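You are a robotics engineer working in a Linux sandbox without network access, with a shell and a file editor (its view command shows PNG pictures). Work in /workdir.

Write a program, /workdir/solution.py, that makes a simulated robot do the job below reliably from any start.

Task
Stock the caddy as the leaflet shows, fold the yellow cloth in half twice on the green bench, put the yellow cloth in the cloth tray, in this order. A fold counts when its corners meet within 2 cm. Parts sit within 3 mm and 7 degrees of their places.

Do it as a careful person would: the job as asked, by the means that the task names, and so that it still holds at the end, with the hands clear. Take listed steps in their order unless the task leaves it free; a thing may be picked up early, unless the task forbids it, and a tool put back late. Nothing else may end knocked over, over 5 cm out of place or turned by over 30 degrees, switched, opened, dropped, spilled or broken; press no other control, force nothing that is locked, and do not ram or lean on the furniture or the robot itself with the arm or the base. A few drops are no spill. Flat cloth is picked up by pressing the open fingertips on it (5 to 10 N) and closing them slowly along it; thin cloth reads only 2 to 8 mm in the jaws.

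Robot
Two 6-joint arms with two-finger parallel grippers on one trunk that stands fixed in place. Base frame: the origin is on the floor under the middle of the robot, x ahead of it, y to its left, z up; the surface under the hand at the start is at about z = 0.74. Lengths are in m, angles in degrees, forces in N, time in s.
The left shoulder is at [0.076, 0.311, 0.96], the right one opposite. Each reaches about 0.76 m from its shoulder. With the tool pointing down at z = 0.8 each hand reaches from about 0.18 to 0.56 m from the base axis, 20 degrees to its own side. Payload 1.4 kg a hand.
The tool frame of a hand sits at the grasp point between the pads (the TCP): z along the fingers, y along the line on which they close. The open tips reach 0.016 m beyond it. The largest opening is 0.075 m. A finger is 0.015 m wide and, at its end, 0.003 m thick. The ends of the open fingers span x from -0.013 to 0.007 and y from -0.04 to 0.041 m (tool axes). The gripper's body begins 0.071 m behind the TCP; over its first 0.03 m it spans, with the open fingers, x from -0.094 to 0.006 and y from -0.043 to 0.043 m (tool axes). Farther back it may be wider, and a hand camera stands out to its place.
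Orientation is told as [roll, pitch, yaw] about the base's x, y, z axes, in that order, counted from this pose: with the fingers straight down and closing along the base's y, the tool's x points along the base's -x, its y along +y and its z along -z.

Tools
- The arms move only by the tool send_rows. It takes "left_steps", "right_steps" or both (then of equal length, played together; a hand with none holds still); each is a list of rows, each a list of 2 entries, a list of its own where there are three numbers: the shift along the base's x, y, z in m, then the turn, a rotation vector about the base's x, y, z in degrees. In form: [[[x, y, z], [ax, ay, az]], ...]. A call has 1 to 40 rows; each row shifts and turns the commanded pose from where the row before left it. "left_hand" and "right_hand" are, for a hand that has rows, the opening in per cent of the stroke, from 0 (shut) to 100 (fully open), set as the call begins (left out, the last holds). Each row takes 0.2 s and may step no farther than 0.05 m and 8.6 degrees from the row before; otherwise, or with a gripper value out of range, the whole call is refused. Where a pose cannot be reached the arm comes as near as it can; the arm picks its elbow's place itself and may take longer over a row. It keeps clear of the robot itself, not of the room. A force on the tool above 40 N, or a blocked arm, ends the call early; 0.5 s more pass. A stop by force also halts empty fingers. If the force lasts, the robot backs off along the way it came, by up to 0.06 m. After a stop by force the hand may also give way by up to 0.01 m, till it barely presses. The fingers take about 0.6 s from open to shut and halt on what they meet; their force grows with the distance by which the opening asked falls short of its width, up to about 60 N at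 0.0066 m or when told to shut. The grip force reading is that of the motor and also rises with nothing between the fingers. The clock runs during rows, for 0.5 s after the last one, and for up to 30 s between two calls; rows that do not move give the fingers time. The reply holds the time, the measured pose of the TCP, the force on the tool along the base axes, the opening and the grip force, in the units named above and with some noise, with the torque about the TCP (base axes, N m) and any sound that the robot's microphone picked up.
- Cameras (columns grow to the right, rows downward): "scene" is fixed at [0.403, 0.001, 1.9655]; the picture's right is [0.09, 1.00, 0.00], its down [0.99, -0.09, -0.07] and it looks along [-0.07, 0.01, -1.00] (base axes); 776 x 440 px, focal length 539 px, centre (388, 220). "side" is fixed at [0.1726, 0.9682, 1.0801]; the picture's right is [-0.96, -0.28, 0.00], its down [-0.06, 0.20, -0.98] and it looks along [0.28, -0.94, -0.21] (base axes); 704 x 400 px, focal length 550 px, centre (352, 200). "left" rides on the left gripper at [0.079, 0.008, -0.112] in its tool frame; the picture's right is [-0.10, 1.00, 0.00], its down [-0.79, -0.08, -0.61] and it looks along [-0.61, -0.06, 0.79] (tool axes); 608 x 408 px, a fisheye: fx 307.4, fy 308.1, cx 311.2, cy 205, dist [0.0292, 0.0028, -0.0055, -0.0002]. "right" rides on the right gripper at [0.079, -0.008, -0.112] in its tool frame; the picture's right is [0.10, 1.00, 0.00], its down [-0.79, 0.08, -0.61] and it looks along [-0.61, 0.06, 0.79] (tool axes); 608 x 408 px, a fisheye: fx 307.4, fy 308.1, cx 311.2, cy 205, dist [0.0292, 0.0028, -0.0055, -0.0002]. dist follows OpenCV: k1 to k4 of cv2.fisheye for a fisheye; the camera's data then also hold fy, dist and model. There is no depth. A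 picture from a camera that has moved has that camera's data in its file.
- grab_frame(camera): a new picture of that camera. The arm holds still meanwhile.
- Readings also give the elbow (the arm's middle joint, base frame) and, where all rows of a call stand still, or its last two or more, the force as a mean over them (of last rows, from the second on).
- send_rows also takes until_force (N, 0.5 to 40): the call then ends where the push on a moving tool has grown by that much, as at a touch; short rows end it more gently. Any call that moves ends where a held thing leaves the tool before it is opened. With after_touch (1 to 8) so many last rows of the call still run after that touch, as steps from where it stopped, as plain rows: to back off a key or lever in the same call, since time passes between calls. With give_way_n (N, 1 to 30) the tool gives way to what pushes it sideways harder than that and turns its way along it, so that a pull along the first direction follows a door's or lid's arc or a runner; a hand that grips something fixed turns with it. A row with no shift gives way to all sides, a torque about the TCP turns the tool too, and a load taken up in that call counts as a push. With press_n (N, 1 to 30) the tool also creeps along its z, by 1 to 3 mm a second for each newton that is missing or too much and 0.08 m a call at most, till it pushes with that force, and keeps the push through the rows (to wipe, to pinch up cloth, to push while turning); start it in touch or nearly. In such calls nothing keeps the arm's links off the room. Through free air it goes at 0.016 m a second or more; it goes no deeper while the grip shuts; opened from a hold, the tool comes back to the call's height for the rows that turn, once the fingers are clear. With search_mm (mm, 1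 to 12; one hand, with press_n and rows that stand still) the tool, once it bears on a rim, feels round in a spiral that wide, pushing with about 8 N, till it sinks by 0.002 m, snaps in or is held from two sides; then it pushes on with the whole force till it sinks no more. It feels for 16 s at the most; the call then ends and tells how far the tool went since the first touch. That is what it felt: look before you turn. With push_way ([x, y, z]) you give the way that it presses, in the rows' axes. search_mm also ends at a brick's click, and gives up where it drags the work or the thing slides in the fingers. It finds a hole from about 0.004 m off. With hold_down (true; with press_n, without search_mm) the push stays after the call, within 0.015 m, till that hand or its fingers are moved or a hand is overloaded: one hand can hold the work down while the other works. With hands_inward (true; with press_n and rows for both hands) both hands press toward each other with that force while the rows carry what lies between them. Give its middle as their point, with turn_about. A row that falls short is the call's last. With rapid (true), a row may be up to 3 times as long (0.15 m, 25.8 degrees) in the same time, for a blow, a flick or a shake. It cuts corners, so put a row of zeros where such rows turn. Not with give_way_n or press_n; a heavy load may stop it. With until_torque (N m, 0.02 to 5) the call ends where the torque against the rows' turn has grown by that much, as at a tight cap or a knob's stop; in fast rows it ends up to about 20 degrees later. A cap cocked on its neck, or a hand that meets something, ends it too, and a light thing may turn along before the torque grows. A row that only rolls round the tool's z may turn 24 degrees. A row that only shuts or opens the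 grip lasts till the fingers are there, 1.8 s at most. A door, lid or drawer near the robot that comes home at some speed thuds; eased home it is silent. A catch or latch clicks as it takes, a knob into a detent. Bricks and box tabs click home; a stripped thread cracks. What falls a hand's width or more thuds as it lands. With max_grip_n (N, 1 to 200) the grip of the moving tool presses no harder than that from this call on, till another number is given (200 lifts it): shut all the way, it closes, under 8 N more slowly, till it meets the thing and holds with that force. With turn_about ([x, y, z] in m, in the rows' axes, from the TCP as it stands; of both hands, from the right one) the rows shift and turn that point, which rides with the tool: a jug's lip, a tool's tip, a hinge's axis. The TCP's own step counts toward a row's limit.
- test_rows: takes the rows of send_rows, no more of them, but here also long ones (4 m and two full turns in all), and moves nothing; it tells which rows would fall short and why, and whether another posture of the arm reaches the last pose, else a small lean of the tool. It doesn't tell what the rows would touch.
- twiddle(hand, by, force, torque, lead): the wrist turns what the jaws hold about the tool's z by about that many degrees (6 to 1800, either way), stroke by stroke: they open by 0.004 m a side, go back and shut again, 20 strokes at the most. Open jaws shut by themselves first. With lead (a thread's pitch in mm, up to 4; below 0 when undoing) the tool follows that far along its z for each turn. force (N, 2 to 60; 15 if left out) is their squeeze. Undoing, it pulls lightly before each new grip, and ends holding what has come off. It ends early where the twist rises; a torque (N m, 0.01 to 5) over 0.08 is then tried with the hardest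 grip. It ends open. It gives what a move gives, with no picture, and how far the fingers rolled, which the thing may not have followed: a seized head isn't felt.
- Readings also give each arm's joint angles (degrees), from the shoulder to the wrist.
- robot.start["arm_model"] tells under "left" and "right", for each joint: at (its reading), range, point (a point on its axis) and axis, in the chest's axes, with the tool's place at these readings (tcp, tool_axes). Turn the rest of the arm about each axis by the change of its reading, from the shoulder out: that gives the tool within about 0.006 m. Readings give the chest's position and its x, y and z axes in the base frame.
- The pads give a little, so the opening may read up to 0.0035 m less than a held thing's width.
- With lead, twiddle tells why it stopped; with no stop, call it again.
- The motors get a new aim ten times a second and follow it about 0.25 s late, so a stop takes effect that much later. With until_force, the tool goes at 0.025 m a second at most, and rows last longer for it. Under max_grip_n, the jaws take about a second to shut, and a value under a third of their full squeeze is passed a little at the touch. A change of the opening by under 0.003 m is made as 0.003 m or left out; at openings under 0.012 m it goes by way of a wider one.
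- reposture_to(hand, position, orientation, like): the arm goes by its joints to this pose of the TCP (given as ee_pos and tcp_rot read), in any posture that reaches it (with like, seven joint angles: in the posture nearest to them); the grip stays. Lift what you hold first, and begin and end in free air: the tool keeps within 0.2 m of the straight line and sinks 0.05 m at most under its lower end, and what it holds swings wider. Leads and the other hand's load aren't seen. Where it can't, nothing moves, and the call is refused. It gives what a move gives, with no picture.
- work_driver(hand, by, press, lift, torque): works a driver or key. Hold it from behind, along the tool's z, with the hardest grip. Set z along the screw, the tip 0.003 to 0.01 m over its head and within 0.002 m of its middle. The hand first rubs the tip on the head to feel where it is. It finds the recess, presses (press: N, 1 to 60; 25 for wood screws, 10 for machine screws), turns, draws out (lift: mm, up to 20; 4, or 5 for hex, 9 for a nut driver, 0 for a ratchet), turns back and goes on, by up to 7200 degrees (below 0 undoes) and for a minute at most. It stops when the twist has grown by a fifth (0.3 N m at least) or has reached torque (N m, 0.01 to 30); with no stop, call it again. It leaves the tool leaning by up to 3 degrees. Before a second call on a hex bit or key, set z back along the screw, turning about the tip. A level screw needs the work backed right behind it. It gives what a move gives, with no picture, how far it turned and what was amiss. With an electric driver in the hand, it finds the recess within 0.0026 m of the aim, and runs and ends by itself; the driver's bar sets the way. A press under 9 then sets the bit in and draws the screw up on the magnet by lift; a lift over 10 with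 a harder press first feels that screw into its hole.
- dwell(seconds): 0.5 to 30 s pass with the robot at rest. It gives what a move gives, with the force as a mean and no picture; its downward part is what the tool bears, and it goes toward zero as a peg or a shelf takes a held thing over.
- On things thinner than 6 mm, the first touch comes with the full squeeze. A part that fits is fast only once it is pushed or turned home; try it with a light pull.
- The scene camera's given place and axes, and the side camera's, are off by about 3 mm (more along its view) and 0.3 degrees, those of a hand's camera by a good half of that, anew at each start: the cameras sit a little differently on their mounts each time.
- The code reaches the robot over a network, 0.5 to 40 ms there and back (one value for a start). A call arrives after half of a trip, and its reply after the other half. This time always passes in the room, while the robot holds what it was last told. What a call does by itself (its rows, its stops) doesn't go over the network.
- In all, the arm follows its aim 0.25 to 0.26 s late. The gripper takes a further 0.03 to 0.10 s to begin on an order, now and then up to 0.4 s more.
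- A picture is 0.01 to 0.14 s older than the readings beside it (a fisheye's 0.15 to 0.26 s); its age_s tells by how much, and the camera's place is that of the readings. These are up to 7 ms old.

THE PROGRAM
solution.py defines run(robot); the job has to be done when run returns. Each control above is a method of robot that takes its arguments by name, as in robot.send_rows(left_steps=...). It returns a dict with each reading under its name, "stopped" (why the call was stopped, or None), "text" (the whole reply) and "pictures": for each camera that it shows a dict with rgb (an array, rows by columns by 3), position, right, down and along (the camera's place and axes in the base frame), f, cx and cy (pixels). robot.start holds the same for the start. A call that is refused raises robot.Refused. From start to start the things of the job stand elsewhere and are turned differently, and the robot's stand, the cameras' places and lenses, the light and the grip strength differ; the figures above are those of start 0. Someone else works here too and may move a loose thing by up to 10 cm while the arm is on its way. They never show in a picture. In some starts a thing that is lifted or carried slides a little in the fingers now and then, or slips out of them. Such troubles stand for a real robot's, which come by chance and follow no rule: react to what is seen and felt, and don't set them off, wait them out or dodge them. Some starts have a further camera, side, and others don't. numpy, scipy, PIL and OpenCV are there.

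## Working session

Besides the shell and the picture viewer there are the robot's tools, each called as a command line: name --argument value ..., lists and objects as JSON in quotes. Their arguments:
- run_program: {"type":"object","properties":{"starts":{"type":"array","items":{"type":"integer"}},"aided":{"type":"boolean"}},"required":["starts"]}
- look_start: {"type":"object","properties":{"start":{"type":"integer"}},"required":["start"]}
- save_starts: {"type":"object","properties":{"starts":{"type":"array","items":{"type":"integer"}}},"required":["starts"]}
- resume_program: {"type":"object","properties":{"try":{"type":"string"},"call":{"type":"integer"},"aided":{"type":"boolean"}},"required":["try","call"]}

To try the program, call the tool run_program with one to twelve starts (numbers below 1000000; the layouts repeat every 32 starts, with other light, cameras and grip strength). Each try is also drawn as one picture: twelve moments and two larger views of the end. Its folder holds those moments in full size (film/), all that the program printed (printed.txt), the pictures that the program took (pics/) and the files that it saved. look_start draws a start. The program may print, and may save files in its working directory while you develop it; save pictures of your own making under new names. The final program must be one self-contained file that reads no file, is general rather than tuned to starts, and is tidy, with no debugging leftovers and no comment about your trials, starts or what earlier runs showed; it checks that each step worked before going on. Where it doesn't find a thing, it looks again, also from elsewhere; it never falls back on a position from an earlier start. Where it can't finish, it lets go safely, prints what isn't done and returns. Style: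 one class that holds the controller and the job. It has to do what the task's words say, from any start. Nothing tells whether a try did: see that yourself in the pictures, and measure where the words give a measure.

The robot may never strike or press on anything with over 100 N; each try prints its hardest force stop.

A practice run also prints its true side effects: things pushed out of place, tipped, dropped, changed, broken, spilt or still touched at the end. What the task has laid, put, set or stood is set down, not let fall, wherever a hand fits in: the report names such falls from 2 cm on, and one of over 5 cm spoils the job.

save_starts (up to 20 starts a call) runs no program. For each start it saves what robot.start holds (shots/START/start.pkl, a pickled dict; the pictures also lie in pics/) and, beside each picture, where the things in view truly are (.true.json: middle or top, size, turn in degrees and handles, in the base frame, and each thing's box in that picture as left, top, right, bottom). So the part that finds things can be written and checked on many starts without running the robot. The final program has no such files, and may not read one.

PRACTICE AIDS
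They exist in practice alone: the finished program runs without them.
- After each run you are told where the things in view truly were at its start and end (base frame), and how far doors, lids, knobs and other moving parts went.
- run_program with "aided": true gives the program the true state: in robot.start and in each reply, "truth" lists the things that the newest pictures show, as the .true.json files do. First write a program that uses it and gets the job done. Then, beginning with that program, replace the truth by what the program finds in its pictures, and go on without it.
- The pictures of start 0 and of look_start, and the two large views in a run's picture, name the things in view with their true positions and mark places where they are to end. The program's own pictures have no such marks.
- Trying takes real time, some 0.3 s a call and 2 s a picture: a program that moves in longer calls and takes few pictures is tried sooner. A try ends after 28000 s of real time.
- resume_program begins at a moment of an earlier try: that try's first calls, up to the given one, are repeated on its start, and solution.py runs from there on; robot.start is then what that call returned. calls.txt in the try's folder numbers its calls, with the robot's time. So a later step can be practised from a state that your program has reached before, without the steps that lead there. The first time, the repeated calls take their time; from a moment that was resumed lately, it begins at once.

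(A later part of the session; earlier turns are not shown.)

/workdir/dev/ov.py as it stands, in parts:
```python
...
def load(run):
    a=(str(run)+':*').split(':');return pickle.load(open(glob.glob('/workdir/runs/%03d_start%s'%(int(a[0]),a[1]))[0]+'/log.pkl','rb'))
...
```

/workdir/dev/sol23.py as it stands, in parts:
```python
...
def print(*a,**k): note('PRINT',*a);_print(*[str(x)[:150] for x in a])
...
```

```bash
cd /workdir; cat src/b_vision.py; sed -n '/def plan_stowing/,$p' dev/e_cloth_30.txt
```

```text
# ---------------------------------------------------------------- pictures

# A tone is (log red/green, log blue/green, log brightness), each less that of the bench. A colour is
# a streak in the first two, from its pale end to its deep one, with a width and a range of brightness.
COLOURS = {
    "bench": ((0, 0), (0, 0), 0.07, -0.8, 0.35), "grey": ((0.2, 0.11), (0.25, 0.21), 0.07, -1.5, 1.3),
    "white": ((0.2, 0.11), (0.23, 0.2), 0.1, 0.2, 1.5), "label": ((0.19, 0.07), (0.13, 0.31), 0.09, -0.8, 0.4),
    "black": ((0.07, 0.04), (0.25, 0.11), 0.17, -3, -0.65), "murky": ((0.02, -0.04), (0.42, -0.19), 0.12, -1.9, -0.6),
    "brown": ((0.35, -0.04), (0.74, -0.34), 0.13, -2, -0.45), "yellow": ((0.32, -0.42), (0.34, -0.9), 0.17, -1, 0.7),
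    "orange": ((0.7, -0.28), (0.9, -1.0), 0.14, -0.9, 0.6), "red": ((0.72, -0.02), (1.27, -0.16), 0.15, -1.8, 0.1),
    "purple": ((0.16, 0.3), (0.54, 0.81), 0.11, -1.6, -0.3), "blue": ((-0.06, 0.45), (-0.38, 0.91), 0.17, -1.5, 0.4),
    "green": ((-0.22, -0.14), (-0.58, -0.39), 0.11, -1.2, 0.3),
}


def likeness(tones, colour, shade=0.0):
    """How well tones match a colour, from 0 to 1. shade is how much darker it may be than in the open."""
    pale, deep, width, darkest, brightest = COLOURS[colour]
    red, blue, light = tones[..., 0] - pale[0], tones[..., 1] - pale[1], tones[..., 2]
    dr, db = deep[0] - pale[0], deep[1] - pale[1]
    depth = np.clip((red * dr + blue * db) / (dr ** 2 + db ** 2 + 1e-9), 0, 1)
    aside = np.maximum(np.hypot(red - depth * dr, blue - depth * db) - width, 0)
    return np.exp(-((aside / 0.04) ** 2 + ((light - np.clip(light, darkest - shade, brightest)) / 0.15) ** 2) / 2)


def camera_pose(picture):
    return pose(picture["position"], Rotation.from_matrix(
        np.array([picture["right"], picture["down"], picture["along"]]).T).as_matrix())


def view_of(picture, usual_tone):
    """A picture made ready for measuring. usual_tone stands in where little of the bench shows."""
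    rgb = picture["rgb"].astype(np.float32)
    logs = np.log(cv2.GaussianBlur(rgb, (0, 0), 0.8) + 8)
    tones = np.dstack([logs[..., 0] - logs[..., 1], logs[..., 2] - logs[..., 1], logs.mean(2)])
    bench = (tones[..., 0] < -0.1) & (tones[..., 0] > -0.42) & (tones[..., 1] < 0.02) & (tones[..., 2] > 3.5)
    tone = np.median(tones[bench], 0) if bench.sum() > 4000 else usual_tone
    tones -= tone
    weight, light = (cv2.blur(cv2.blur(layer.astype(np.float32), (61, 61)), (61, 61))
                     for layer in (bench, bench * tones[..., 2]))
    tones[..., 2] -= light / (weight + 0.01)
    return Bag(image=cv2.GaussianBlur(np.log(rgb + 20), (0, 0), 0.6), tones=tones, tone=tone,
               clear=np.ones(bench.shape, np.uint8), pose=camera_pose(picture), shade=0.0,
               focal=np.array([picture["f"], picture.get("fy", picture["f"])]),
               centre=np.array([picture["cx"], picture["cy"]]),
               fisheye=np.array(picture["dist"]) if picture.get("model") == "fisheye" else None)


def pixels(view, points):
    """Where points, given in the camera's axes, show in its picture."""
    if view.fisheye is None:
        return points[..., :2] / np.maximum(points[..., 2:], 1e-3) * view.focal + view.centre
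    aside = np.maximum(np.hypot(points[..., 0], points[..., 1]), 1e-9)
    angle = np.minimum(np.arctan2(aside, points[..., 2]), 1.5)
    bent = angle * np.polyval([*view.fisheye[::-1], 1], angle ** 2)
    return points[..., :2] * (bent / aside)[..., None] * view.focal + view.centre


def project(view, points):
    return pixels(view, apply(inv(view.pose), points))


def sample(image, spots):
    """The image's values at pixel positions of any shape; zero outside it."""
    flat = spots.reshape(-1, 2).astype(np.float32)
    padded = np.resize(flat, (len(flat) // 1024 + 1, 1024, 2)) if len(flat) else np.zeros((1, 1024, 2), np.float32)
    values = cv2.remap(image, padded, None, cv2.INTER_LINEAR).reshape(-1, *image.shape[2:])
    return values[:len(flat)].reshape(spots.shape[:-1] + image.shape[2:])


def mask_out(view, hulls):
    """Marks the picture's rim and what lies behind convex pieces, given by their corners, as not clear."""
    for corners in hulls:
        points = corners[:, None] + np.linspace(0, 1, 7)[:, None, None, None] * (corners - corners[:, None])
        points = apply(inv(view.pose), points.reshape(-1, 3))
        points = points[unit(points)[:, 2] > 0.3]
        if len(points):
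            cv2.fillConvexPoly(view.clear, cv2.convexHull(pixels(view, points).astype(np.int32)), 0)
    if view.fisheye is not None:
        view.clear &= cv2.circle(np.zeros_like(view.clear), tuple(int(c) for c in view.centre), 340, 1, -1)
    view.clear = cv2.erode(view.clear, np.ones((9, 9), np.uint8), borderValue=0)


def colour_support(view, kind, points, normals, shifts=0, seen=True):
    """How well the colours agree with a kind whose skin lies at points, which may hold many placings."""
    spots = project(view, points) + shifts
    weights = np.maximum((unit(view.pose[:3, 3] - points) * normals).sum(-1) - 0.15, 0) * seen
    total = weights.sum(-1) + 1e-6
    weights = weights * sample(view.clear, spots)
    tones = sample(view.tones, spots)
    matches, shares = [], []
    for colour, band in kind.bands:
        area = weights[..., band].sum(-1)
        matches.append((weights[..., band] * likeness(tones[..., band, :], colour, view.shade)).sum(-1) / (area + 1e-6))
        shares.append(np.minimum(area / total, 0.15) + 1e-6)
    logs = (np.log(np.array(matches) + 0.1) * shares).sum(0) / np.sum(shares, 0)
    return (np.exp(logs) - 0.1) * np.minimum(weights.sum(-1) / total / 0.3, 1)


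def contrast(change):
    """The size of a change in the log image, counting colour more than brightness."""
    light = change.mean(-1, keepdims=True)
    return np.sqrt(light[..., 0] ** 2 + 3 * ((change - light) ** 2).sum(-1))


def firmness(slope):
    return slope ** 2 / (slope ** 2 + 0.04 ** 2)


def visible_edges(view, kind, frame, others):
    """The visible edge points in the kind's frame, their pixels, their normals there, and the share in view."""
    eye = view.pose[:3, 3]
    step = 4 * norm(eye - apply(frame, kind.middle)) / view.focal[0]
    points, directions = edges(kind.shape, apply(inv(frame), eye), max(step, kind.reach / 25))
    own = ~hidden(apply(frame, points), eye, [(kind, frame)])
    points, directions = points[own], directions[own]
    spots = project(view, apply(frame, points))
    along = unit(project(view, apply(frame, points + 1e-4 * directions)) - spots)
    keep = sample(view.clear, spots) > 0
    keep[keep] = ~hidden(apply(frame, points[keep]), eye, others)
    return points[keep], spots[keep], along[keep, ::-1] * (-1, 1), keep.sum() / max(len(keep), 1)


def nearest_edges(offsets, slopes, expected, spread):
    """On each profile across an edge, the firm step nearest to where it is expected, and its weight."""
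    peaks = (slopes[:, 1:-1] >= slopes[:, :-2]) & (slopes[:, 1:-1] > slopes[:, 2:])
    merit = peaks * firmness(slopes[:, 1:-1]) * np.exp(-0.5 * ((offsets[1:-1] - expected[:, None]) / spread) ** 2)
    row, best = np.arange(len(slopes)), merit.argmax(1)
    before, top, after = (slopes[row, best + k] for k in range(3))
    fine = np.clip(0.25 * (before - after) / np.minimum(before - 2 * top + after, -1e-9), -0.25, 0.25)
    return offsets[best + 1] + fine, merit[row, best]


def best_shift(view, kind, frame, spots, normals, radius):
    """The shift in the picture, within a radius, at which a kind's edges and colours agree best."""
    span = np.arange(-radius, radius + 0.1, max(1.0, radius / 24))
    shifts = lattice(span, span)
    shifts = shifts[norm(shifts, axis=1) <= radius, None]
    few = slice(None, None, len(spots) // 150 + 1)
    at, across = spots[few] + shifts, normals[few]
    support = firmness(contrast(sample(view.image, at + across) - sample(view.image, at - across)) / 2)
    merit = (support * sample(view.clear, at)).mean(1) * (1 - 0.2 * (norm(shifts[:, 0], axis=1) / radius) ** 2)
    likely = np.argsort(-merit)[:150]
    colours = colour_support(view, kind, apply(frame, kind.points), kind.normals @ frame[:3, :3].T, shifts[likely])
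    return shifts[likely[np.argmax(merit[likely] * (0.3 + colours))], 0]


def register(view, kind, frame, covariance, others):
    """Fits a kind's edges to the picture, starting from a pose with the covariance of its twist.

    Gives None if too little of it would show; else the twist found, its covariance, the share
    of the thing that is in view, and how well its edges and colours agree with the picture.
    """
    twist, information, offsets = np.zeros(6), inv(covariance), np.arange(-7, 7.1, 0.5)
    for stage, spread in enumerate((None, 2.5, 1.6, 1.0)):
        placed = frame @ nudge(twist)
        points, spots, normals, share = visible_edges(view, kind, placed, others)
        if len(points) < 10 or share < 0.15:
            return None
        moved = [project(view, apply(frame @ nudge(twist + step), points)) for step in 1e-5 * np.eye(6)]
        jacobian = np.stack([((there - spots) * normals).sum(1) / 1e-5 for there in moved], 1)
        if stage == 0:
            radius = 3.5 * np.sqrt(np.percentile(((jacobian @ covariance) * jacobian).sum(1), 80))
            if radius > 3:
                shift = best_shift(view, kind, placed, spots, normals, min(radius, 60))
                weighted = jacobian.T / len(points)
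                twist = np.linalg.solve(information + weighted @ jacobian, weighted @ (normals @ shift))
            continue
        line = spots[:, None] + np.arange(-7.5, 7.6, 0.5)[:, None] * normals[:, None]
        beside = normals[:, None, ::-1] * (-1, 1)
        profile = sum(sample(view.image, line + k * beside) for k in (-1.5, 0, 1.5)) / 3
        slopes, start = contrast(profile[:, 2:] - profile[:, :-2]), twist
        for _ in range(3):
            found, weights = nearest_edges(offsets, slopes, jacobian @ (twist - start), spread)
            weighted = jacobian.T * weights
            posterior = inv(information + weighted @ jacobian)
            twist = posterior @ weighted @ (found + jacobian @ start)
    placed = frame @ nudge(twist)
    points = apply(placed, kind.points)
    colours = colour_support(view, kind, points, kind.normals @ placed[:3, :3].T,
                             seen=~hidden(points, view.pose[:3, 3], others))
    return Bag(twist=twist, covariance=posterior, pose=placed, share=share, edges=weights.mean(),
               quality=weights.mean() * np.sqrt(max(colours, 0)), surprise=np.sqrt(twist @ information @ twist))


def convincing(fit, least=0.33):
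    return fit is not None and fit.edges > 0.42 and fit.quality > least


def resting(kind, lying):
    """A kind's poses on the bench about the vertical through its middle: upright, or on its side."""
    if not lying:
        yaws = [0] if kind.round else np.arange(0, 90 if kind is TRAY else 180, 7.5) * DEG
        return [pose(TABLE * UP, rot_z(yaw)) for yaw in yaws]
    return [pose((TABLE + kind.half[0]) * UP, rot_z(yaw) @ rot_y(np.pi / 2)) @ pose(-kind.middle[2] * UP)
            for yaw in np.arange(0, 360, 12) * DEG]


def resting_doubt(frame, shift, yaw, tipping=0.2 * DEG):
    """The covariance of the twist of a thing that rests on the bench, but only roughly at this pose."""
    axes = np.kron(np.eye(2), frame[:3, :3])
    return axes.T @ np.diag(np.square([shift, shift, 0.08 * tipping, tipping, tipping, yaw])) @ axes


def on_bench(view, points):
    """The share of the clear ones among points, along their last axis but one, that show bench or cloth."""
    spots = project(view, points)
    clear, tones = sample(view.clear, spots), sample(view.tones, spots)
    return (clear * np.maximum(likeness(tones, "bench"), likeness(tones, "yellow"))).sum(-1) / (clear.sum(-1) + 1)


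def detect(view, kind, places, others, lying=False):
    """The best convincing fit of a kind that rests on the bench near any of the places, or None."""
    large = kind in (CADDY, TRAY)
    offsets = np.c_[places, np.zeros(len(places))]
    radius = kind.reach if lying else norm(kind.half) if not kind.round else kind.half[0]
    ring = np.array([heading_vector(angle) for angle in np.arange(0, 360, 18) * DEG])
    surround = np.minimum(on_bench(view, offsets[:, None] + (radius + 10 * MM) * ring + TABLE * UP) / 0.55, 1)
    core = offsets[:, None] + 0.6 * kind.half.min() * ring[::4] + TABLE * UP
    core = core + UP * (kind.half[0] if lying else kind.middle[2] * np.linspace(0.5, 1.8, 5)[:, None])
    promising = (surround > 0.5) & (on_bench(view, core) < (0.3 if large else 0.7))
    offsets, surround = offsets[promising], surround[promising]
    few = np.random.default_rng(0).permutation(len(kind.points))[:50 if large else 140]
    sketch = Bag(bands=[(colour, band[few]) for colour, band in kind.bands])
    frames, merits, fits = resting(kind, lying), [], []
    for frame in frames:
        merits.append(surround * colour_support(view, sketch, apply(frame, kind.points[few]) + offsets[:, None],
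                                                kind.normals[few] @ frame[:3, :3].T))
        if not lying and not kind.round:
            margin = apply(frame, loop(kind.shape[0], 16 * MM, 0, kind.reach / 3)[0])
            merits[-1] *= 0.5 + 0.5 * on_bench(view, margin + offsets[:, None])
    merits = np.array(merits)
    for _ in range(6):
        if merits.size == 0 or merits.max() < 0.2:
            break
        which, where = np.unravel_index(merits.argmax(), merits.shape)
        merits[:, norm(offsets - offsets[where], axis=1) < 0.3 * kind.reach] = 0
        for spin in (0, 180) if kind is CADDY else (0,) if kind.round else (0, -15, 15, -30, 30):
            frame = pose(offsets[where], rot_z(spin * DEG)) @ frames[which]
            yaw = 0.01 * DEG if kind.round and not lying else 6 * DEG
            fit = register(view, kind, frame, resting_doubt(frame, 4 * MM, yaw), others)
            if convincing(fit, 0.47) and fit.share > 0.4 and not overlaps(kind, fit.pose, others):
                fits.append(fit)
    return max(fits, key=lambda fit: fit.quality, default=None)


def overlaps(kind, frame, others):
    middle = apply(frame, kind.middle)
    return any((abs(apply(inv(there), middle)[:2]) < other.half + 0.4 * kind.half.min()).all()
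               and abs(apply(inv(there), middle)[2]) < other.height + 0.04 for other, there in others)


def table_map(view, layer, height=TABLE, cell=CELL):
    """A layer of the picture laid out on a level plane, and the place of each of its cells."""
    xs, ys = np.arange(0.1, 1.1, cell), np.arange(-0.85, 0.85, cell)
    places = lattice(xs, ys, [height]).reshape(len(xs), len(ys), 3)
    return sample(layer.astype(np.float32), project(view, places)), places


def room_map(view, *colours):
    """A function that tells how far places lie within the part of the bench that shows these colours; outside, below 0."""
    layer, places = table_map(view, np.max([likeness(view.tones, colour) for colour in colours], 0) * view.clear)
    inside = cv2.medianBlur((layer > 0.15).astype(np.uint8), 5)
    depth = CELL * (cv2.distanceTransform(inside, cv2.DIST_L2, 5) - cv2.distanceTransform(1 - inside, cv2.DIST_L2, 5))
    return lambda points: sample(depth, (points[..., 1::-1] - places[0, 0, 1::-1]) / CELL)


def largest_patch(mask):
    count, labels, stats, _ = cv2.connectedComponentsWithStats(mask.astype(np.uint8))
    return labels == 1 + stats[1:, cv2.CC_STAT_AREA].argmax() if count > 1 else np.zeros(mask.shape, bool)


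def find_leaflet(view, others):
    """The four corners of the leaflet that leans back behind the work, foot first, or None."""
    paper, places = table_map(view, likeness(view.tones, "white") * view.clear)
    bench = largest_patch(table_map(view, likeness(view.tones, "bench"))[0] > 0.5).astype(np.uint8)
    cv2.fillConvexPoly(bench, cv2.convexHull(cv2.findNonZero(bench)), 1)
    paper = (paper > 0.3) & (places[..., 0] > 0.56) & (bench > 0)
    for kind, frame in others:
        paper &= (abs(apply(inv(frame), places)[..., :2]) > kind.half + 0.012).any(-1)
    paper = largest_patch(cv2.morphologyEx(paper.astype(np.uint8), cv2.MORPH_CLOSE, np.ones((5, 5), np.uint8)))
    if paper.sum() < 300:
        return None
    hull = cv2.approxPolyDP(cv2.convexHull(places[paper][:, :2].astype(np.float32)), 0.008, True)[:, 0]
    sides = [(a, b) for a, b in zip(hull, np.roll(hull, -1, 0)) if a[1] - b[1] > max(1.7 * abs(a[0] - b[0]), 0.12)]
    if not sides:
        return None
    foot = np.c_[np.array(min(sides, key=lambda side: side[0][0] + side[1][0])), [TABLE] * 2]
    return np.r_[foot, foot + 0.125 * np.cross(UP, unit(foot[1] - foot[0])) + 0.265 * UP]


def cloth_patch(view):
    """The yellow cloth on the bench: its area, the points of its outline with their normals, and which are in clear view."""
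    cell = CELL / 2
    yellow, places = table_map(view, likeness(view.tones, "yellow", view.shade), TABLE + MM, cell)
    clear = table_map(view, view.clear, TABLE + MM, cell)[0] > 0.99
    patch = cv2.morphologyEx(((yellow > 0.5) & clear).astype(np.uint8), cv2.MORPH_CLOSE, np.ones((3, 3), np.uint8))
    contours = cv2.findContours(patch, cv2.RETR_EXTERNAL, cv2.CHAIN_APPROX_NONE)[0]
    areas = np.array([cv2.contourArea(contour) * cell ** 2 for contour in contours])
    if areas.max(initial=0) < 0.001:
        return None
    kept = np.flatnonzero(areas > (0.5 if view.fisheye is None else 0.05) * areas.max())
    columns, rows = np.concatenate([contours[k][:, 0] for k in kept]).T
    free = cv2.erode(clear.astype(np.uint8), np.ones((5, 5), np.uint8))[rows, columns] > 0
    slopes = np.gradient(cv2.GaussianBlur(patch.astype(np.float32), (0, 0), 2))
    normals = -unit(np.c_[slopes[0][rows, columns], slopes[1][rows, columns], np.zeros(len(rows))])
    return Bag(area=areas[kept].sum(), rim=places[rows, columns] + cell / 2 * normals, normals=normals, free=free)


def corners_of(patch):
    """The corners of the box round a patch of cloth, anticlockwise from the near right one."""
    box = np.c_[cv2.boxPoints(cv2.minAreaRect(patch.rim[:, :2].astype(np.float32))), [TABLE] * 4]
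    return box[np.argsort([wrap(bearing(corner - box.mean(0))) for corner in box])]
    def plan_stowing(self, start, half):
        obstacles, options, best = self.obstacles(), [], Bag(strain=np.inf)
        for (angle, at, deep), quarter, askew, approach in itertools.product(P["holds"], range(4), (0, -12, 12), (0.1, 0.2, 0.3)):
            hold = np.array([self.closed_end * max(half[0] - at, 0), deep - half[1], 0])
            end = self.frame("tray") @ pose(rotation=rot_z(quarter * np.pi / 2 + askew * DEG))
            path, length, turning = self.towing(start, end @ pose(0.008 * unit(hold)), hold, approach)
            options.append((turning ** 2 + length / 0.15 + (askew / 10) ** 2 + 0.1 / approach, hold, path, self.closed_end * angle * DEG, (angle, quarter, askew, approach, round(turning / DEG))))
        for effort, hold, path, angle, info in sorted(options, key=lambda option: option[0]):
            for heading, tilt in itertools.product((0, np.pi), (0, 10, 20, 30, 40)):
                grasp, strain = self.fingertips((0, 0, 0), angle + heading, tilt * DEG), effort + (tilt / 35) ** 2
                if strain < best.strain:
                    strain += self.course_strain("right", [start @ pose(hold) @ grasp], obstacles)
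                if strain < best.strain:
                    strain += self.course_strain("right", [frame @ grasp for frame in path[:0:-3]], obstacles)
                if strain < best.strain:
                    best = Bag(strain=strain, grasp=grasp, hold=hold, angle=angle, path=path, info=(*info, round(heading), tilt))
        if best.strain == np.inf:
            raise RuntimeError("there is no way to the tray")
        self.say("PLAN3 %.1f" % best.strain, best.info)
        return best

    def stow_cloth(self):
        """Tows the folded cloth by its last fold over the tray's rim."""
        def goals():
            frame, now = self.cloth_frame(self.corners())
            return {"right": frame @ pose(plan.hold * np.r_[now / half, 0], turn(P["lean"] * DEG * heading_vector(plan.angle))) @ plan.grasp}

        start, half = self.cloth_frame(self.survey_cloth())
        self.cl("FOLD2")
        plan = self.plan_stowing(start, half)
        self.pinch(goals)
        tools = [frame @ plan.grasp for frame in plan.path]
        self.carry({"right": tools[:7]}, pace=0.015)
        self.cl("turned", "right")
        self.carry({"right": tools[7:15]}, pace=0.015)
        self.cl("over", "right")
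        self.carry({"right": tools[15:]}, pace=0.015)
        self.cl("laid", "right")
        self.grip({"right": 0.03}, rows=3)
        self.rise(["right"], 0.06)
```

```bash
cd /workdir; sed -n '/def towing/,/def plan_stowing/p' dev/e_cloth_30.txt; ls runs; cd dev; cat sm.sh; ./sm.sh 30 "PLAN3|  S " 3 7 29 10 19 2>&1 | cut -c1-180
```

```text
    def towing(self, start, end, hold, approach):
        """Poses of the point hold, given in the cloth's frame, by which it tows the cloth from start to end."""
        ahead, tray = unit(hold), inv(self.frame("tray"))
        first, last = (apply(frame, -0.025 * ahead) for frame in (start, end))
        knots = np.array([first, first + 0.015 * start[:3, :3] @ ahead, last - approach * end[:3, :3] @ ahead, last])
        t = np.linspace(0, 1, 200)[:, None] ** 2
        track = np.c_[(1 - t) ** 3, 3 * t * (1 - t) ** 2, 3 * t ** 2 * (1 - t), t ** 3] @ knots
        headings = np.unwrap(bearing((np.c_[(1 - t) ** 2, 2 * t * (1 - t), t ** 2] @ np.diff(knots, axis=0)).T))
        places = track + (norm(hold) + 0.025) * np.c_[np.cos(headings), np.sin(headings), 0 * headings]
        gone = np.r_[0, np.cumsum(norm(np.diff(places, axis=0), axis=1))]
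        outside = np.maximum(abs(apply(tray, places)[:, :2]).max(1) - TRAY.half[0], 0)
        heights = np.minimum(np.interp(outside, (0.06, 0.12), (P["high"], 0.015)), 0.012 + 1.2 * (gone[-1] - gone))
        picks = np.searchsorted(gone, np.linspace(0, gone[-1] - 1e-6, 19))
        return [pose(places[k] + heights[k] * UP, rot_z(headings[k] - bearing(ahead))) for k in picks], gone[-1], abs(np.diff(headings)).sum()

    def plan_stowing(self, start, half):
003_start0
004_start0
005_start0
006_start0
007_start0
008_start0
009_start0
010_start0
011_start0
012_start0
012_start10
012_start17
012_start2
013_start1
013_start10
013_start17
013_start19
013_start2
013_start23
013_start24
013_start27
013_start28
013_start31
013_start5
013_start8
014_start0
014_start11
014_start14
014_start30
014_start4
014_start8
015_start0
015_start14
015_start4
015_start8
016_start0
016_start10
016_start11
016_start14
016_start17
016_start29
016_start30
016_start4
016_start5
016_start8
017_start0
017_start1
017_start11
017_start12
017_start14
017_start20
017_start29
017_start30
017_start4
017_start5
017_start8
017_start9
019_start10
019_start19
019_start26
019_start29
019_start3
019_start35
019_start39
019_start42
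019_start51
019_start58
019_start61
019_start7
020_start10
020_start19
020_start26
020_start29
020_start3
020_start35
020_start39
020_start42
020_start51
020_start58
020_start61
020_start7
021_start10
021_start19
021_start26
021_start29
021_start3
021_start35
021_start39
021_start42
021_start51
021_start58
021_start61
021_start7
022_start10
022_start19
022_start26
022_start29
022_start3
022_start35
022_start39
022_start42
022_start51
022_start58
022_start61
022_start7
023_start10
023_start19
023_start26
023_start29
023_start3
023_start35
023_start39
023_start42
023_start51
023_start58
023_start61
023_start7
024_start7
025_start7
026_start7
027_start10
027_start19
027_start26
027_start29
027_start3
027_start35
027_start39
027_start42
027_start51
027_start58
027_start61
027_start7
028_start10
028_start19
028_start26
028_start29
028_start3
028_start35
028_start39
028_start42
028_start51
028_start58
028_start61
028_start7
029_start10
029_start19
029_start26
029_start29
029_start3
029_start35
029_start39
029_start42
029_start51
029_start58
029_start61
029_start7
030_start10
030_start19
030_start26
030_start29
030_start3
030_start35
030_start39
030_start42
030_start51
030_start58
030_start61
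030_start7
032_start10
032_start106
032_start131
032_start138
032_start163
032_start170
032_start3
032_start35
032_start42
032_start67
032_start74
032_start99
033_start10
033_start106
033_start29
033_start3
033_start35
033_start39
033_start42
033_start61
033_start67
033_start7
033_start74
033_start99
034_start10
034_start19
034_start24
034_start29
034_start3
034_start35
034_start39
034_start42
034_start5
034_start51
034_start67
034_start7
035_start10
035_start19
035_start29
035_start3
035_start35
035_start39
035_start42
035_start51
035_start61
035_start67
035_start7
035_start99
#!/bin/bash
r=$1; pat=$2; shift; shift
for s in "$@"; do echo == $s; grep -E "$pat" /workdir/runs/0${r}_start$s/log.txt | sed 's/CLOTH //; s/, /,/g; s/  */ /g; s/^\[\([0-9]*\) [0-9]*\]/\1/' | cut -c1-${W:-230}; done
== 3
== 7
PRINT S FOLD2 [[5,4,-2],[-3,4,0],[-5,0,3],[3,-8,-2]] 13 top 0.76
84 PLAN3 9.6 (45,0,0,0.2,116,0,0)
 S touch [[5,4,-2],[-3,4,0],[-5,0,3],[3,-8,-2]] 13 top 0.76
 S pinched [[4,4,-2],[-3,4,0],[-4,0,3],[2,-8,-2]] 13 top 0.763
 S turned [[2,4,-2],[-1,4,0],[-2,-1,3],[0,-7,-2]] 11 top 0.811
 S over [[5,3,3],[4,4,6],[5,0,6],[-14,-7,-14]] 29 top 0.81
 S laid [[4,5,-2],[3,5,0],[4,1,4],[-11,-10,-1]] 21 top 0.774
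PRINT S TRAY [[4,5,-2],[3,5,0],[4,1,4],[-11,-10,-1]] 21 top 0.769
== 29
PRINT S FOLD2 [[3,8,-2],[0,5,1],[-5,-5,3],[2,-8,-2]] 16 top 0.761
84 PLAN3 10.1 (90,3,0,0.1,120,0,10)
 S touch [[3,8,-2],[0,5,1],[-5,-5,3],[2,-8,-2]] 16 top 0.761
 S pinched [[2,8,-2],[1,6,1],[-3,-5,3],[0,-8,-2]] 16 top 0.761
 S turned [[2,7,-2],[2,6,2],[-3,-5,3],[-1,-8,-2]] 16 top 0.787
 S over [[-3,5,4],[6,8,-6],[2,-2,0],[-5,-11,2]] 23 top 0.807
 S laid [[-5,7,-2],[11,6,2],[5,-6,3],[-11,-8,-3]] 26 top 0.769
PRINT S TRAY [[-5,7,-2],[11,6,2],[5,-6,3],[-11,-8,-3]] 26 top 0.772
== 10
== 19
PRINT S FOLD2 [[-13,5,-2],[15,7,2],[6,-4,2],[-8,-7,-3]] 29 top 0.766
91 PLAN3 8.2 (90,3,-12,0.2,81,0,20)
 S touch [[-13,4,-2],[15,7,2],[6,-4,2],[-8,-7,-3]] 29 top 0.766
 S pinched [[-13,4,-2],[15,7,2],[8,-4,2],[-9,-7,-3]] 29 top 0.766
 S turned [[-13,4,-2],[15,7,2],[7,-4,2],[-9,-7,-3]] 28 top 0.807
 S over [[-11,1,8],[16,7,0],[11,0,-2],[-17,-8,-6]] 37 top 0.806
 S laid [[-13,3,-2],[17,8,2],[12,-2,3],[-16,-9,-3]] 37 top 0.775
PRINT S TRAY [[-13,3,-2],[17,7,2],[12,-1,3],[-15,-9,-3]] 36 top 0.769
```

```bash
cd /workdir/dev; cat fake.py; cat pv.py; cat ps.py; cat x2.py; cat geo.py | head -40
```

```text
# dry run with a fake robot: catches slips of the pen only
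import sys,geo,numpy as np
exec(open('../solution.py').read())
class Fake:
    class Refused(Exception): pass
    def __init__(s,i):
        s.start=geo.load(i);s.T={h:read_tool(s.start,h) for h in HANDS};s.g=dict.fromkeys(HANDS,.075);s.t=0
        s.m={h:inv(s.T[h])@camera_pose(s.start['pictures'][h]) for h in HANDS};s.truth=[dict(v,name=k) for k,v in geo.truth(i).items()]
    def reply(s,**k):
        r=dict(stopped=None,text='',time=s.t,truth=s.truth,**k)
        for h in HANDS:
            T=forward(h,inverse(h,s.T[h]));r[h+'_ee_pos']=T[:3,3];r[h+'_tcp_rot']=Rotation.from_matrix(T[:3,:3]@FINGERS_DOWN).as_euler('xyz',degrees=True);r[h+'_finger_gap']=s.g[h];r[h+'_ft_force']=[0,0,0];r[h+'_grip_force']=0
        return r
    def send_rows(s,**k):
        assert set(k)<={'left_steps','right_steps','left_hand','right_hand','max_grip_n','until_force'},k
        assert len({len(k[h+'_steps']) for h in HANDS if h+'_steps' in k})==1
        for h in HANDS:
            for d,w in k.get(h+'_steps',[]):
                assert norm(d)<=.05 and norm(w)<=8.6,(d,w)
                s.T[h]=pose(s.T[h][:3,3]+d,turn(np.array(w)*DEG)@s.T[h][:3,:3])
            if h+'_hand' in k: assert 0<=k[h+'_hand']<=100;s.g[h]=max(.004,k[h+'_hand']*.00075)
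        s.t+=.5+.2*len(k.get('left_steps') or k['right_steps']);return s.reply()
    def reposture_to(s,hand,position,orientation): s.T[hand]=pose(position,Rotation.from_euler('xyz',orientation,degrees=True).as_matrix()@FINGERS_DOWN);return s.reply()
    def dwell(s,seconds): s.t+=seconds;return s.reply()
    def grab_frame(s,camera):
        p=dict(s.start['pictures'][camera])
        if camera in HANDS:
            E=forward(camera,inverse(camera,s.T[camera]))@s.m[camera];p.update(position=E[:3,3],right=E[:3,0],down=E[:3,1],along=E[:3,2],rgb=p['rgb']*0+60)
        return s.reply(pictures={camera:p})
if __name__=='__main__':
    if 'Dbg' in globals():
        def sv(s):
            s.look_from_above();a,b=((.148,.148),(.148,.072),(.072,.072))[s.folds]
            f=pose((.44,-.03,TABLE),rot_z(s.cloth_yaw)) if s.ground==TABLE else pose(s.frame('tray')[:3,3],rot_z(s.cloth_yaw))
            s.place_cloth(apply(f,[(-a,-b,0),(a,-b,0),(a,b,0),(-a,b,0)]),.01);return s.corners()
        Dbg.survey_cloth=sv
        room_map=lambda *a:(lambda p:(np.array([.395,.605])-abs(p[...,:2]-(.63,0))).min(-1))
        Dbg.obstacles=lambda s,*a:apply(s.frame('tray'),TRAY.points) if 'tray' in s.things else np.zeros((1,3))
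    import os;os.chdir('/tmp');r=Fake(int(sys.argv[1]));run(r);print('sim time',r.t)
from ov import *
o=eval('dict(%s)'%(sys.argv[2] if len(sys.argv)>2 else ''));ims=[];W=o.get('w',324)
for run,ms in eval(sys.argv[1]):
    n=0;tr=None
    for k,kw,r in load(run):
        if k not in('state','start'): n+=1
        if k=='grab_frame' and (ms(n,kw['camera']) if callable(ms) else n in ms):
            p=r['pictures'][kw['camera']];im=p['rgb']
            if kw['camera'] in('scene','side'):
                c=[t for t in r.get('truth') or [] if t['name']=='yellow cloth'];c=np.array(c[0]['centre']) if c else np.array([.42,-.08,.74])
                u=geo.proj(p,c);s=o.get('s',.3)*p['f']/norm(c-p['position']);M=np.array([[W/2/s,0,W/2-u[0]*W/2/s],[0,W/2/s,W*.336-u[1]*W/2/s]])
                im=cv2.warpAffine(im,M,(W,int(W*.671)),flags=cv2.INTER_CUBIC)
            else:
                if 'crop' in o: x=o['crop'];im=im[x[1]:x[3],x[0]:x[2]]
                im=cv2.resize(im,(W,int(W*.671)),interpolation=cv2.INTER_AREA)
            im=np.ascontiguousarray((255*(im/255.)**.8).astype(np.uint8));cv2.putText(im,'%s %d %s'%(run,n,kw['camera'][:2]),(3,14),0,.45,(255,255,255),1);ims.append(im)
geo.save(geo.grid(ims[:o.get('n',24)],1300//W),'a');print(len(ims))
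# scene crops with true corners: python ps.py RUN starts.. ; last N scene pictures
from ov import *
run=sys.argv[1];N=int(sys.argv[2]);ims=[];W=216 if len(sys.argv[3:])*N>16 else 324
for s in sys.argv[3:]:
    n=0;L=[]
    for k,kw,r in load(run+':'+s):
        if k not in('state','start'): n+=1
        if k=='grab_frame' and kw['camera']=='scene':
            p=r['pictures']['scene'];t=[t for t in r.get('truth') or [] if t['name']=='yellow cloth']
            if not t or t[0].get('top_z',0)>.85: continue
            t=t[0];c=np.array(t['centre']);u=geo.proj(p,c);q=.135*p['f']/norm(c-p['position']);z=W/2/q;M=np.array([[z,0,W/2-u[0]*z],[0,z,W/2-u[1]*z]])
            im=cv2.warpAffine(p['rgb'],M,(W,W),flags=cv2.INTER_CUBIC)
            for i,x in enumerate(t['own_corners']):
                v=M@np.r_[geo.proj(p,np.array(x)),1];cv2.circle(im,(int(v[0]),int(v[1])),2,[(255,0,0),(0,0,255),(0,255,255),(0,0,0)][i],-1)
            C=np.array(t['own_corners']);cv2.putText(im,'%s %d %.0f'%(s,n,1000*max(norm(a-b) for a in C for b in C)),(3,14),0,.45,(255,0,0),1);L.append(im)
    ims+=L[-N:]
geo.save(geo.grid(ims,1300//W),'a')
def wrapm(name):
    f=getattr(Job,name)
    def g(s,*a,**k):
        t=time.time()
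        try: r=f(s,*a,**k)
        except RuntimeError as e: s.say('<<',name,a[:1],'FAILED',e);raise
        if name=='route': s.say('== route',a[0],'tilt %.0f'%(np.arccos(-r.grasp[2,2])/DEG),None if r.seat is None else r.seat[:3,3]*1000,'%.1fs'%(time.time()-t))
        else: s.say('<<',name,a[:1],r,'gap %.1f'%(1000*s.arms['left'].gap))
        return r
    setattr(Dbg,name,g)
for n in ('route','pick','insert','set_down','regain','search_for','let_go'): wrapm(n)
_ch=Dbg.check_hold
def ch(s,n):
    r=_ch(s,n);e=apply(inv(s.socket(n)),s.frame(n)[:3,3])*1000
    if norm(e)<60: s.say('     at',n,e,'tip %.1f'%(np.arccos(min(1,s.frame(n)[2,2]))/DEG),'F',s.arms['left'].force)
    return r
Dbg.check_hold=ch
def experiment(j):
    for h in HANDS: j.take_aim(h)
    j.stock_caddy()
    j.look_from_above()
    print('STOCKED',sum(n in j.view.seen and j.stocked(n) for n in ITEMS))
import numpy as np,cv2,json,pickle
def load(i): return pickle.load(open(f'/workdir/shots/{i}/start.pkl','rb'))
def truth(i,cam='scene'):
    out={}
    for c in ['left','right','side','scene']:
        try: t=json.load(open(f'/workdir/shots/{i}/pics/000_{c}.true.json'))
        except Exception: continue
        for th in t['things']:
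            if th['name']=='cloth tray' and 'top' not in th: continue
            out[th['name']]=th
    return out
def proj(p,P):
    P=np.asarray(P,float); d=P-p['position']
    x=d@p['right'];y=d@p['down'];z=d@p['along']
    if p.get('model')=='fisheye':
        r=np.hypot(x,y); th=np.arctan2(r,z); k=p['dist']; t2=th*th
        td=th*(1+t2*(k[0]+t2*(k[1]+t2*(k[2]+t2*k[3]))))
        s=td/np.maximum(r,1e-12)
        return np.stack([p['f']*x*s+p['cx'],p['fy']*y*s+p['cy']],-1)
    return np.stack([p['f']*x/z+p['cx'],p['f']*y/z+p['cy']],-1)
def ortho(p,c,yaw,w,h,res,z):
    a=np.radians(yaw); u=np.array([np.cos(a),np.sin(a)]); v=np.array([np.sin(a),-np.cos(a)])
    U,V=np.meshgrid((np.arange(int(w/res))+.5)*res-w/2,(np.arange(int(h/res))+.5)*res-h/2)
    P=np.stack([c[0]+U*u[0]+V*v[0],c[1]+U*u[1]+V*v[1],np.full_like(U,z)],-1)
    q=proj(p,P).astype(np.float32)
    return cv2.remap(p['rgb'],q[...,0],q[...,1],cv2.INTER_CUBIC)
def grid(ims,n):
    h=max(i.shape[0] for i in ims); w=max(i.shape[1] for i in ims)
    r=(len(ims)+n-1)//n
    G=np.zeros((r*h,n*w,3),np.uint8)
    for k,i in enumerate(ims): G[(k//n)*h:(k//n)*h+i.shape[0],(k%n)*w:(k%n)*w+i.shape[1]]=i
    return G
def save(im,name):
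    cv2.imwrite('/workdir/v/'+name+'.png',im[...,::-1] if im.ndim==3 else im)
```

```bash
cd /workdir/dev; grep -h -B2 -A3 "left the tool" ../runs/035_start{7,3}/log.txt | cut -c1-330 | head -30; ./sm.sh 30 "PLAN3|S FOLD2|S TRAY" 35 39 42 51 58 61 26 2>&1 | cut -c1-120; cat ov.py | head -12
```

```text
[73 133] CENTRE right [-153.3  157.7] off 2.2 roll 0.07
[73 133] CLOTH touch [[296, 105, 741], [587, 32, 741], [585, 30, 743], [295, 104, 742]] top 0.747
    TEXT send_rows stopped in row 2 (left hand): the held thing left the tool; the commanded pose is now the measured one ['stopped in row 2 (left hand): the held thing left the tool; the commanded pose is now the measured one']
Traceback (most recent call last):
  File "solution.py", line 1815, in run
    try: experiment(j)
--
  File "solution.py", line 974, in send
    raise RuntimeError(reply["stopped"] or "a pose is out of reach")
RuntimeError: stopped in row 2 (left hand): the held thing left the tool; the commanded pose is now the measured one

== 35
== 39
== 42
PRINT S FOLD2 [[-1,4,-2],[4,4,2],[-1,2,2],[-2,-10,-2]] 16 top 0.761
90 PLAN3 9.0 (90,3,0,0.1,98,0,30)
PRINT S TRAY [[-4,2,-1],[9,4,1],[3,3,2],[-8,-10,-3]] 22 top 0.772
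== 51
== 58
== 61
== 26
PRINT S FOLD2 [[0,3,-1],[-2,4,1],[-3,-1,2],[5,-6,-3]] 13 top 0.759
92 PLAN3 9.3 (45,0,0,0.2,111,0,0)
PRINT S TRAY [[0,3,-1],[1,4,1],[1,-1,3],[-3,-7,-3]] 12 top 0.768
from main import *;import geo,sys,glob,pickle
def load(run):
    a=(str(run)+':*').split(':');return pickle.load(open(glob.glob('/workdir/runs/%03d_start%s'%(int(a[0]),a[1]))[0]+'/log.pkl','rb'))
def looks(log):
    out=[];n=0
    for k,kw,r in log:
        if k not in('state','start'): n+=1
        if k=='grab_frame': pic=r['pictures'][kw['camera']];tr=r.get('truth');m=n
        if k=='state': out.append((m,pic,kw,tr))
    return out
def draw(pic,st,k=1,dots=True,crop=None):
    v=view_of(pic,np.array([-.2,-.18,4.6],np.float32));v.pose=st['eye'];c=st['camera']
```

```bash
cd /workdir/dev; python - <<'E'
import pickle
L=pickle.load(open('../runs/035_start7/log.pkl','rb'))
for i,(k,kw,r) in enumerate(L):
    if k=='send_rows' and r['stopped']:
        print(kw);print(r['text']);print([ (a,b) for a,b in r.items() if a not in('text','truth','pictures')][:40])
        for k2,kw2,r2 in L[i+1:i+3]: print(k2,kw2,r2 and r2['text'][:600])
        break
E
cat ../runs/035_start7/calls.txt | tail -8 | cut -c1-200
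```

```text
{'left_steps': [[[0.0, 0.0, 0.0], [0.0, 0.0, 0.0]], [[0.0, 0.0, 0.0], [0.0, 0.0, 0.0]], [[0.0, 0.0, 0.0], [0.0, 0.0, 0.0]], [[0.0, 0.0, 0.0], [0.0, 0.0, 0.0]], [[0.0, 0.0, 0.0], [0.0, 0.0, 0.0]], [[0.0, 0.0, 0.0], [0.0, 0.0, 0.0]], [[0.0, 0.0, 0.0], [0.0, 0.0, 0.0]], [[0.0, 0.0, 0.0], [0.0, 0.0, 0.0]], [[0.0, 0.0, 0.0], [0.0, 0.0, 0.0]], [[0.0, 0.0, 0.0], [0.0, 0.0, 0.0]], [[0.0, 0.0, 0.0], [0.0, 0.0, 0.0]], [[0.0, 0.0, 0.0], [0.0, 0.0, 0.0]]], 'right_steps': [[[0.0, 0.0, 0.0], [0.0, 0.0, 0.0]], [[0.0, 0.0, 0.0], [0.0, 0.0, 0.0]], [[0.0, 0.0, 0.0], [0.0, 0.0, 0.0]], [[0.0, 0.0, 0.0], [0.0, 0.0, 0.0]], [[0.0, 0.0, 0.0], [0.0, 0.0, 0.0]], [[0.0, 0.0, 0.0], [0.0, 0.0, 0.0]], [[0.0, 0.0, 0.0], [0.0, 0.0, 0.0]], [[0.0, 0.0, 0.0], [0.0, 0.0, 0.0]], [[0.0, 0.0, 0.0], [0.0, 0.0, 0.0]], [[0.0, 0.0, 0.0], [0.0, 0.0, 0.0]], [[0.0, 0.0, 0.0], [0.0, 0.0, 0.0]], [[0.0, 0.0, 0.0], [0.0, 0.0, 0.0]]], 'max_grip_n': 5, 'left_hand': 26.666666666666668, 'right_hand': 26.666666666666668}
time: 136.1
left_ee_pos: [0.4375, 0.0537, 0.7612]
left_tcp_rot: [-1.7, -36.1, -102.5]
left_ft_force: [0.0, -0.8, 0.6]
left_mean force: [-1.23, -0.49, 16.33]
left_wrist_torque: [-0.08, 0.03, 0.0]
left_finger_gap: 0.0191
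left_grip_force: 0.3
left_joint angles: [25.2, 48.7, 0.0, 88.6, 35.6, 54.5, -75.6]
left_elbow: [0.2568, 0.2069, 1.134]
right_ee_pos: [0.4064, -0.058, 0.7568]
right_tcp_rot: [1.3, -35.1, 73.1]
right_ft_force: [0.2, 0.7, 0.8]
right_mean force: [0.39, 0.61, 17.75]
right_wrist_torque: [0.11, 0.02, 0.03]
right_finger_gap: 0.0191
right_grip_force: 0.0
right_joint angles: [28.9, 36.8, 0.0, 114.7, 2.6, 65.3, -38.9]
right_elbow: [0.2161, -0.2139, 1.171]
left joints allow a turn about the tool's z of: [40.0, -200.0]
right joints allow a turn about the tool's z of: [160.0, -80.0]
chest position: [0.0002, 0.0002, 0.9599]
chest axes: [[1.0, 0.0, 0.0], [0.0, 1.0, 0.0], [0.0, 0.0, 1.0]]
stopped in row 2 (left hand): the held thing left the tool; the commanded pose is now the measured one
[('stopped', 'stopped in row 2 (left hand): the held thing left the tool; the commanded pose is now the measured one'), ('time', 136.1), ('left_ee_pos', [0.4375, 0.0537, 0.7612]), ('left_tcp_rot', [-1.7, -36.1, -102.5]), ('left_ft_force', [0.0, -0.8, 0.6]), ('left_mean force', [-1.23, -0.49, 16.33]), ('left_wrist_torque', [-0.08, 0.03, 0.0]), ('left_finger_gap', 0.0191), ('left_grip_force', 0.3), ('left_joint angles', [25.2, 48.7, 0.0, 88.6, 35.6, 54.5, -75.6]), ('left_elbow', [0.2568, 0.2069, 1.134]), ('right_ee_pos', [0.4064, -0.058, 0.7568]), ('right_tcp_rot', [1.3, -35.1, 73.1]), ('right_ft_force', [0.2, 0.7, 0.8]), ('right_mean force', [0.39, 0.61, 17.75]), ('right_wrist_torque', [0.11, 0.02, 0.03]), ('right_finger_gap', 0.0191), ('right_grip_force', 0.0), ('right_joint angles', [28.9, 36.8, 0.0, 114.7, 2.6, 65.3, -38.9]), ('right_elbow', [0.2161, -0.2139, 1.171]), ("left joints allow a turn about the tool's z of", [40.0, -200.0]), ("right joints allow a turn about the tool's z of", [160.0, -80.0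]), ('chest position', [0.0002, 0.0002, 0.9599]), ('chest axes', [[1.0, 0.0, 0.0], [0.0, 1.0, 0.0], [0.0, 0.0, 1.0]]), ('stopped in row 2 (left hand)', 'the held thing left the tool; the commanded pose is now the measured one')]
reposture_to {'hand': 'left', 'position': [0.43750000000000006, 0.05369999999999996, 0.7612], 'orientation': [-1.699999999999996, -36.1, -102.49999999999999]} time: 136.8
left_ee_pos: [0.4375, 0.0533, 0.7615]
left_tcp_rot: [-1.7, -36.0, -102.6]
left_ft_force: [1.2, 0.0, 0.9]
left_wrist_torque: [0.01, 0.01, -0.01]
left_finger_gap: 0.0191
left_grip_force: 0.0
left_joint angles: [25.3, 48.7, 0.0, 88.6, 35.6, 54.6, -75.6]
left_elbow: [0.2568, 0.2069, 1.134]
right_ee_pos: [0.4064, -0.0585, 0.7566]
right_tcp_rot: [1.2, -34.9, 73.1]
right_ft_force: [0.3, -0.4, -0.2]
right_wrist_torque: [0.08, -0.03, 0.03]
right_finger_gap: 0.0191
right_grip_force: 0.0
right_joint angles: [28.9, 36.8, 0.0, 114.7, 2.7, 65.5, -38.9]
right_elbow: [0.2161, -0.2139, 1.171]
chest
reposture_to {'hand': 'right', 'position': [0.4064, -0.058499999999999996, 0.7566], 'orientation': [1.1999999999999953, -34.89999999999999, 73.09999999999998]} time: 137.6
left_ee_pos: [0.4375, 0.0533, 0.7614]
left_tcp_rot: [-1.7, -36.0, -102.6]
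left_ft_force: [0.7, -0.3, 0.5]
left_wrist_torque: [0.0, 0.0, 0.01]
left_finger_gap: 0.0191
left_grip_force: 0.1
left_joint angles: [25.3, 48.7, 0.0, 88.6, 35.6, 54.6, -75.6]
left_elbow: [0.2568, 0.2069, 1.134]
right_ee_pos: [0.4065, -0.0581, 0.7568]
right_tcp_rot: [1.3, -35.0, 73.1]
right_ft_force: [-1.9, -0.8, -0.3]
right_wrist_torque: [0.04, -0.04, -0.03]
right_finger_gap: 0.0191
right_grip_force: 0.1
right_joint angles: [28.9, 36.8, 0.0, 114.6, 2.7, 65.4, -38.9]
right_elbow: [0.2161, -0.2139, 1.171]
chest
69 127.9 s grab_frame
70 131.3 s send_rows
71 133.0 s send_rows
72 133.0 s grab_frame
73 133.1 s grab_frame
74 136.1 s send_rows
75 136.8 s reposture_to
76 137.6 s reposture_to
```

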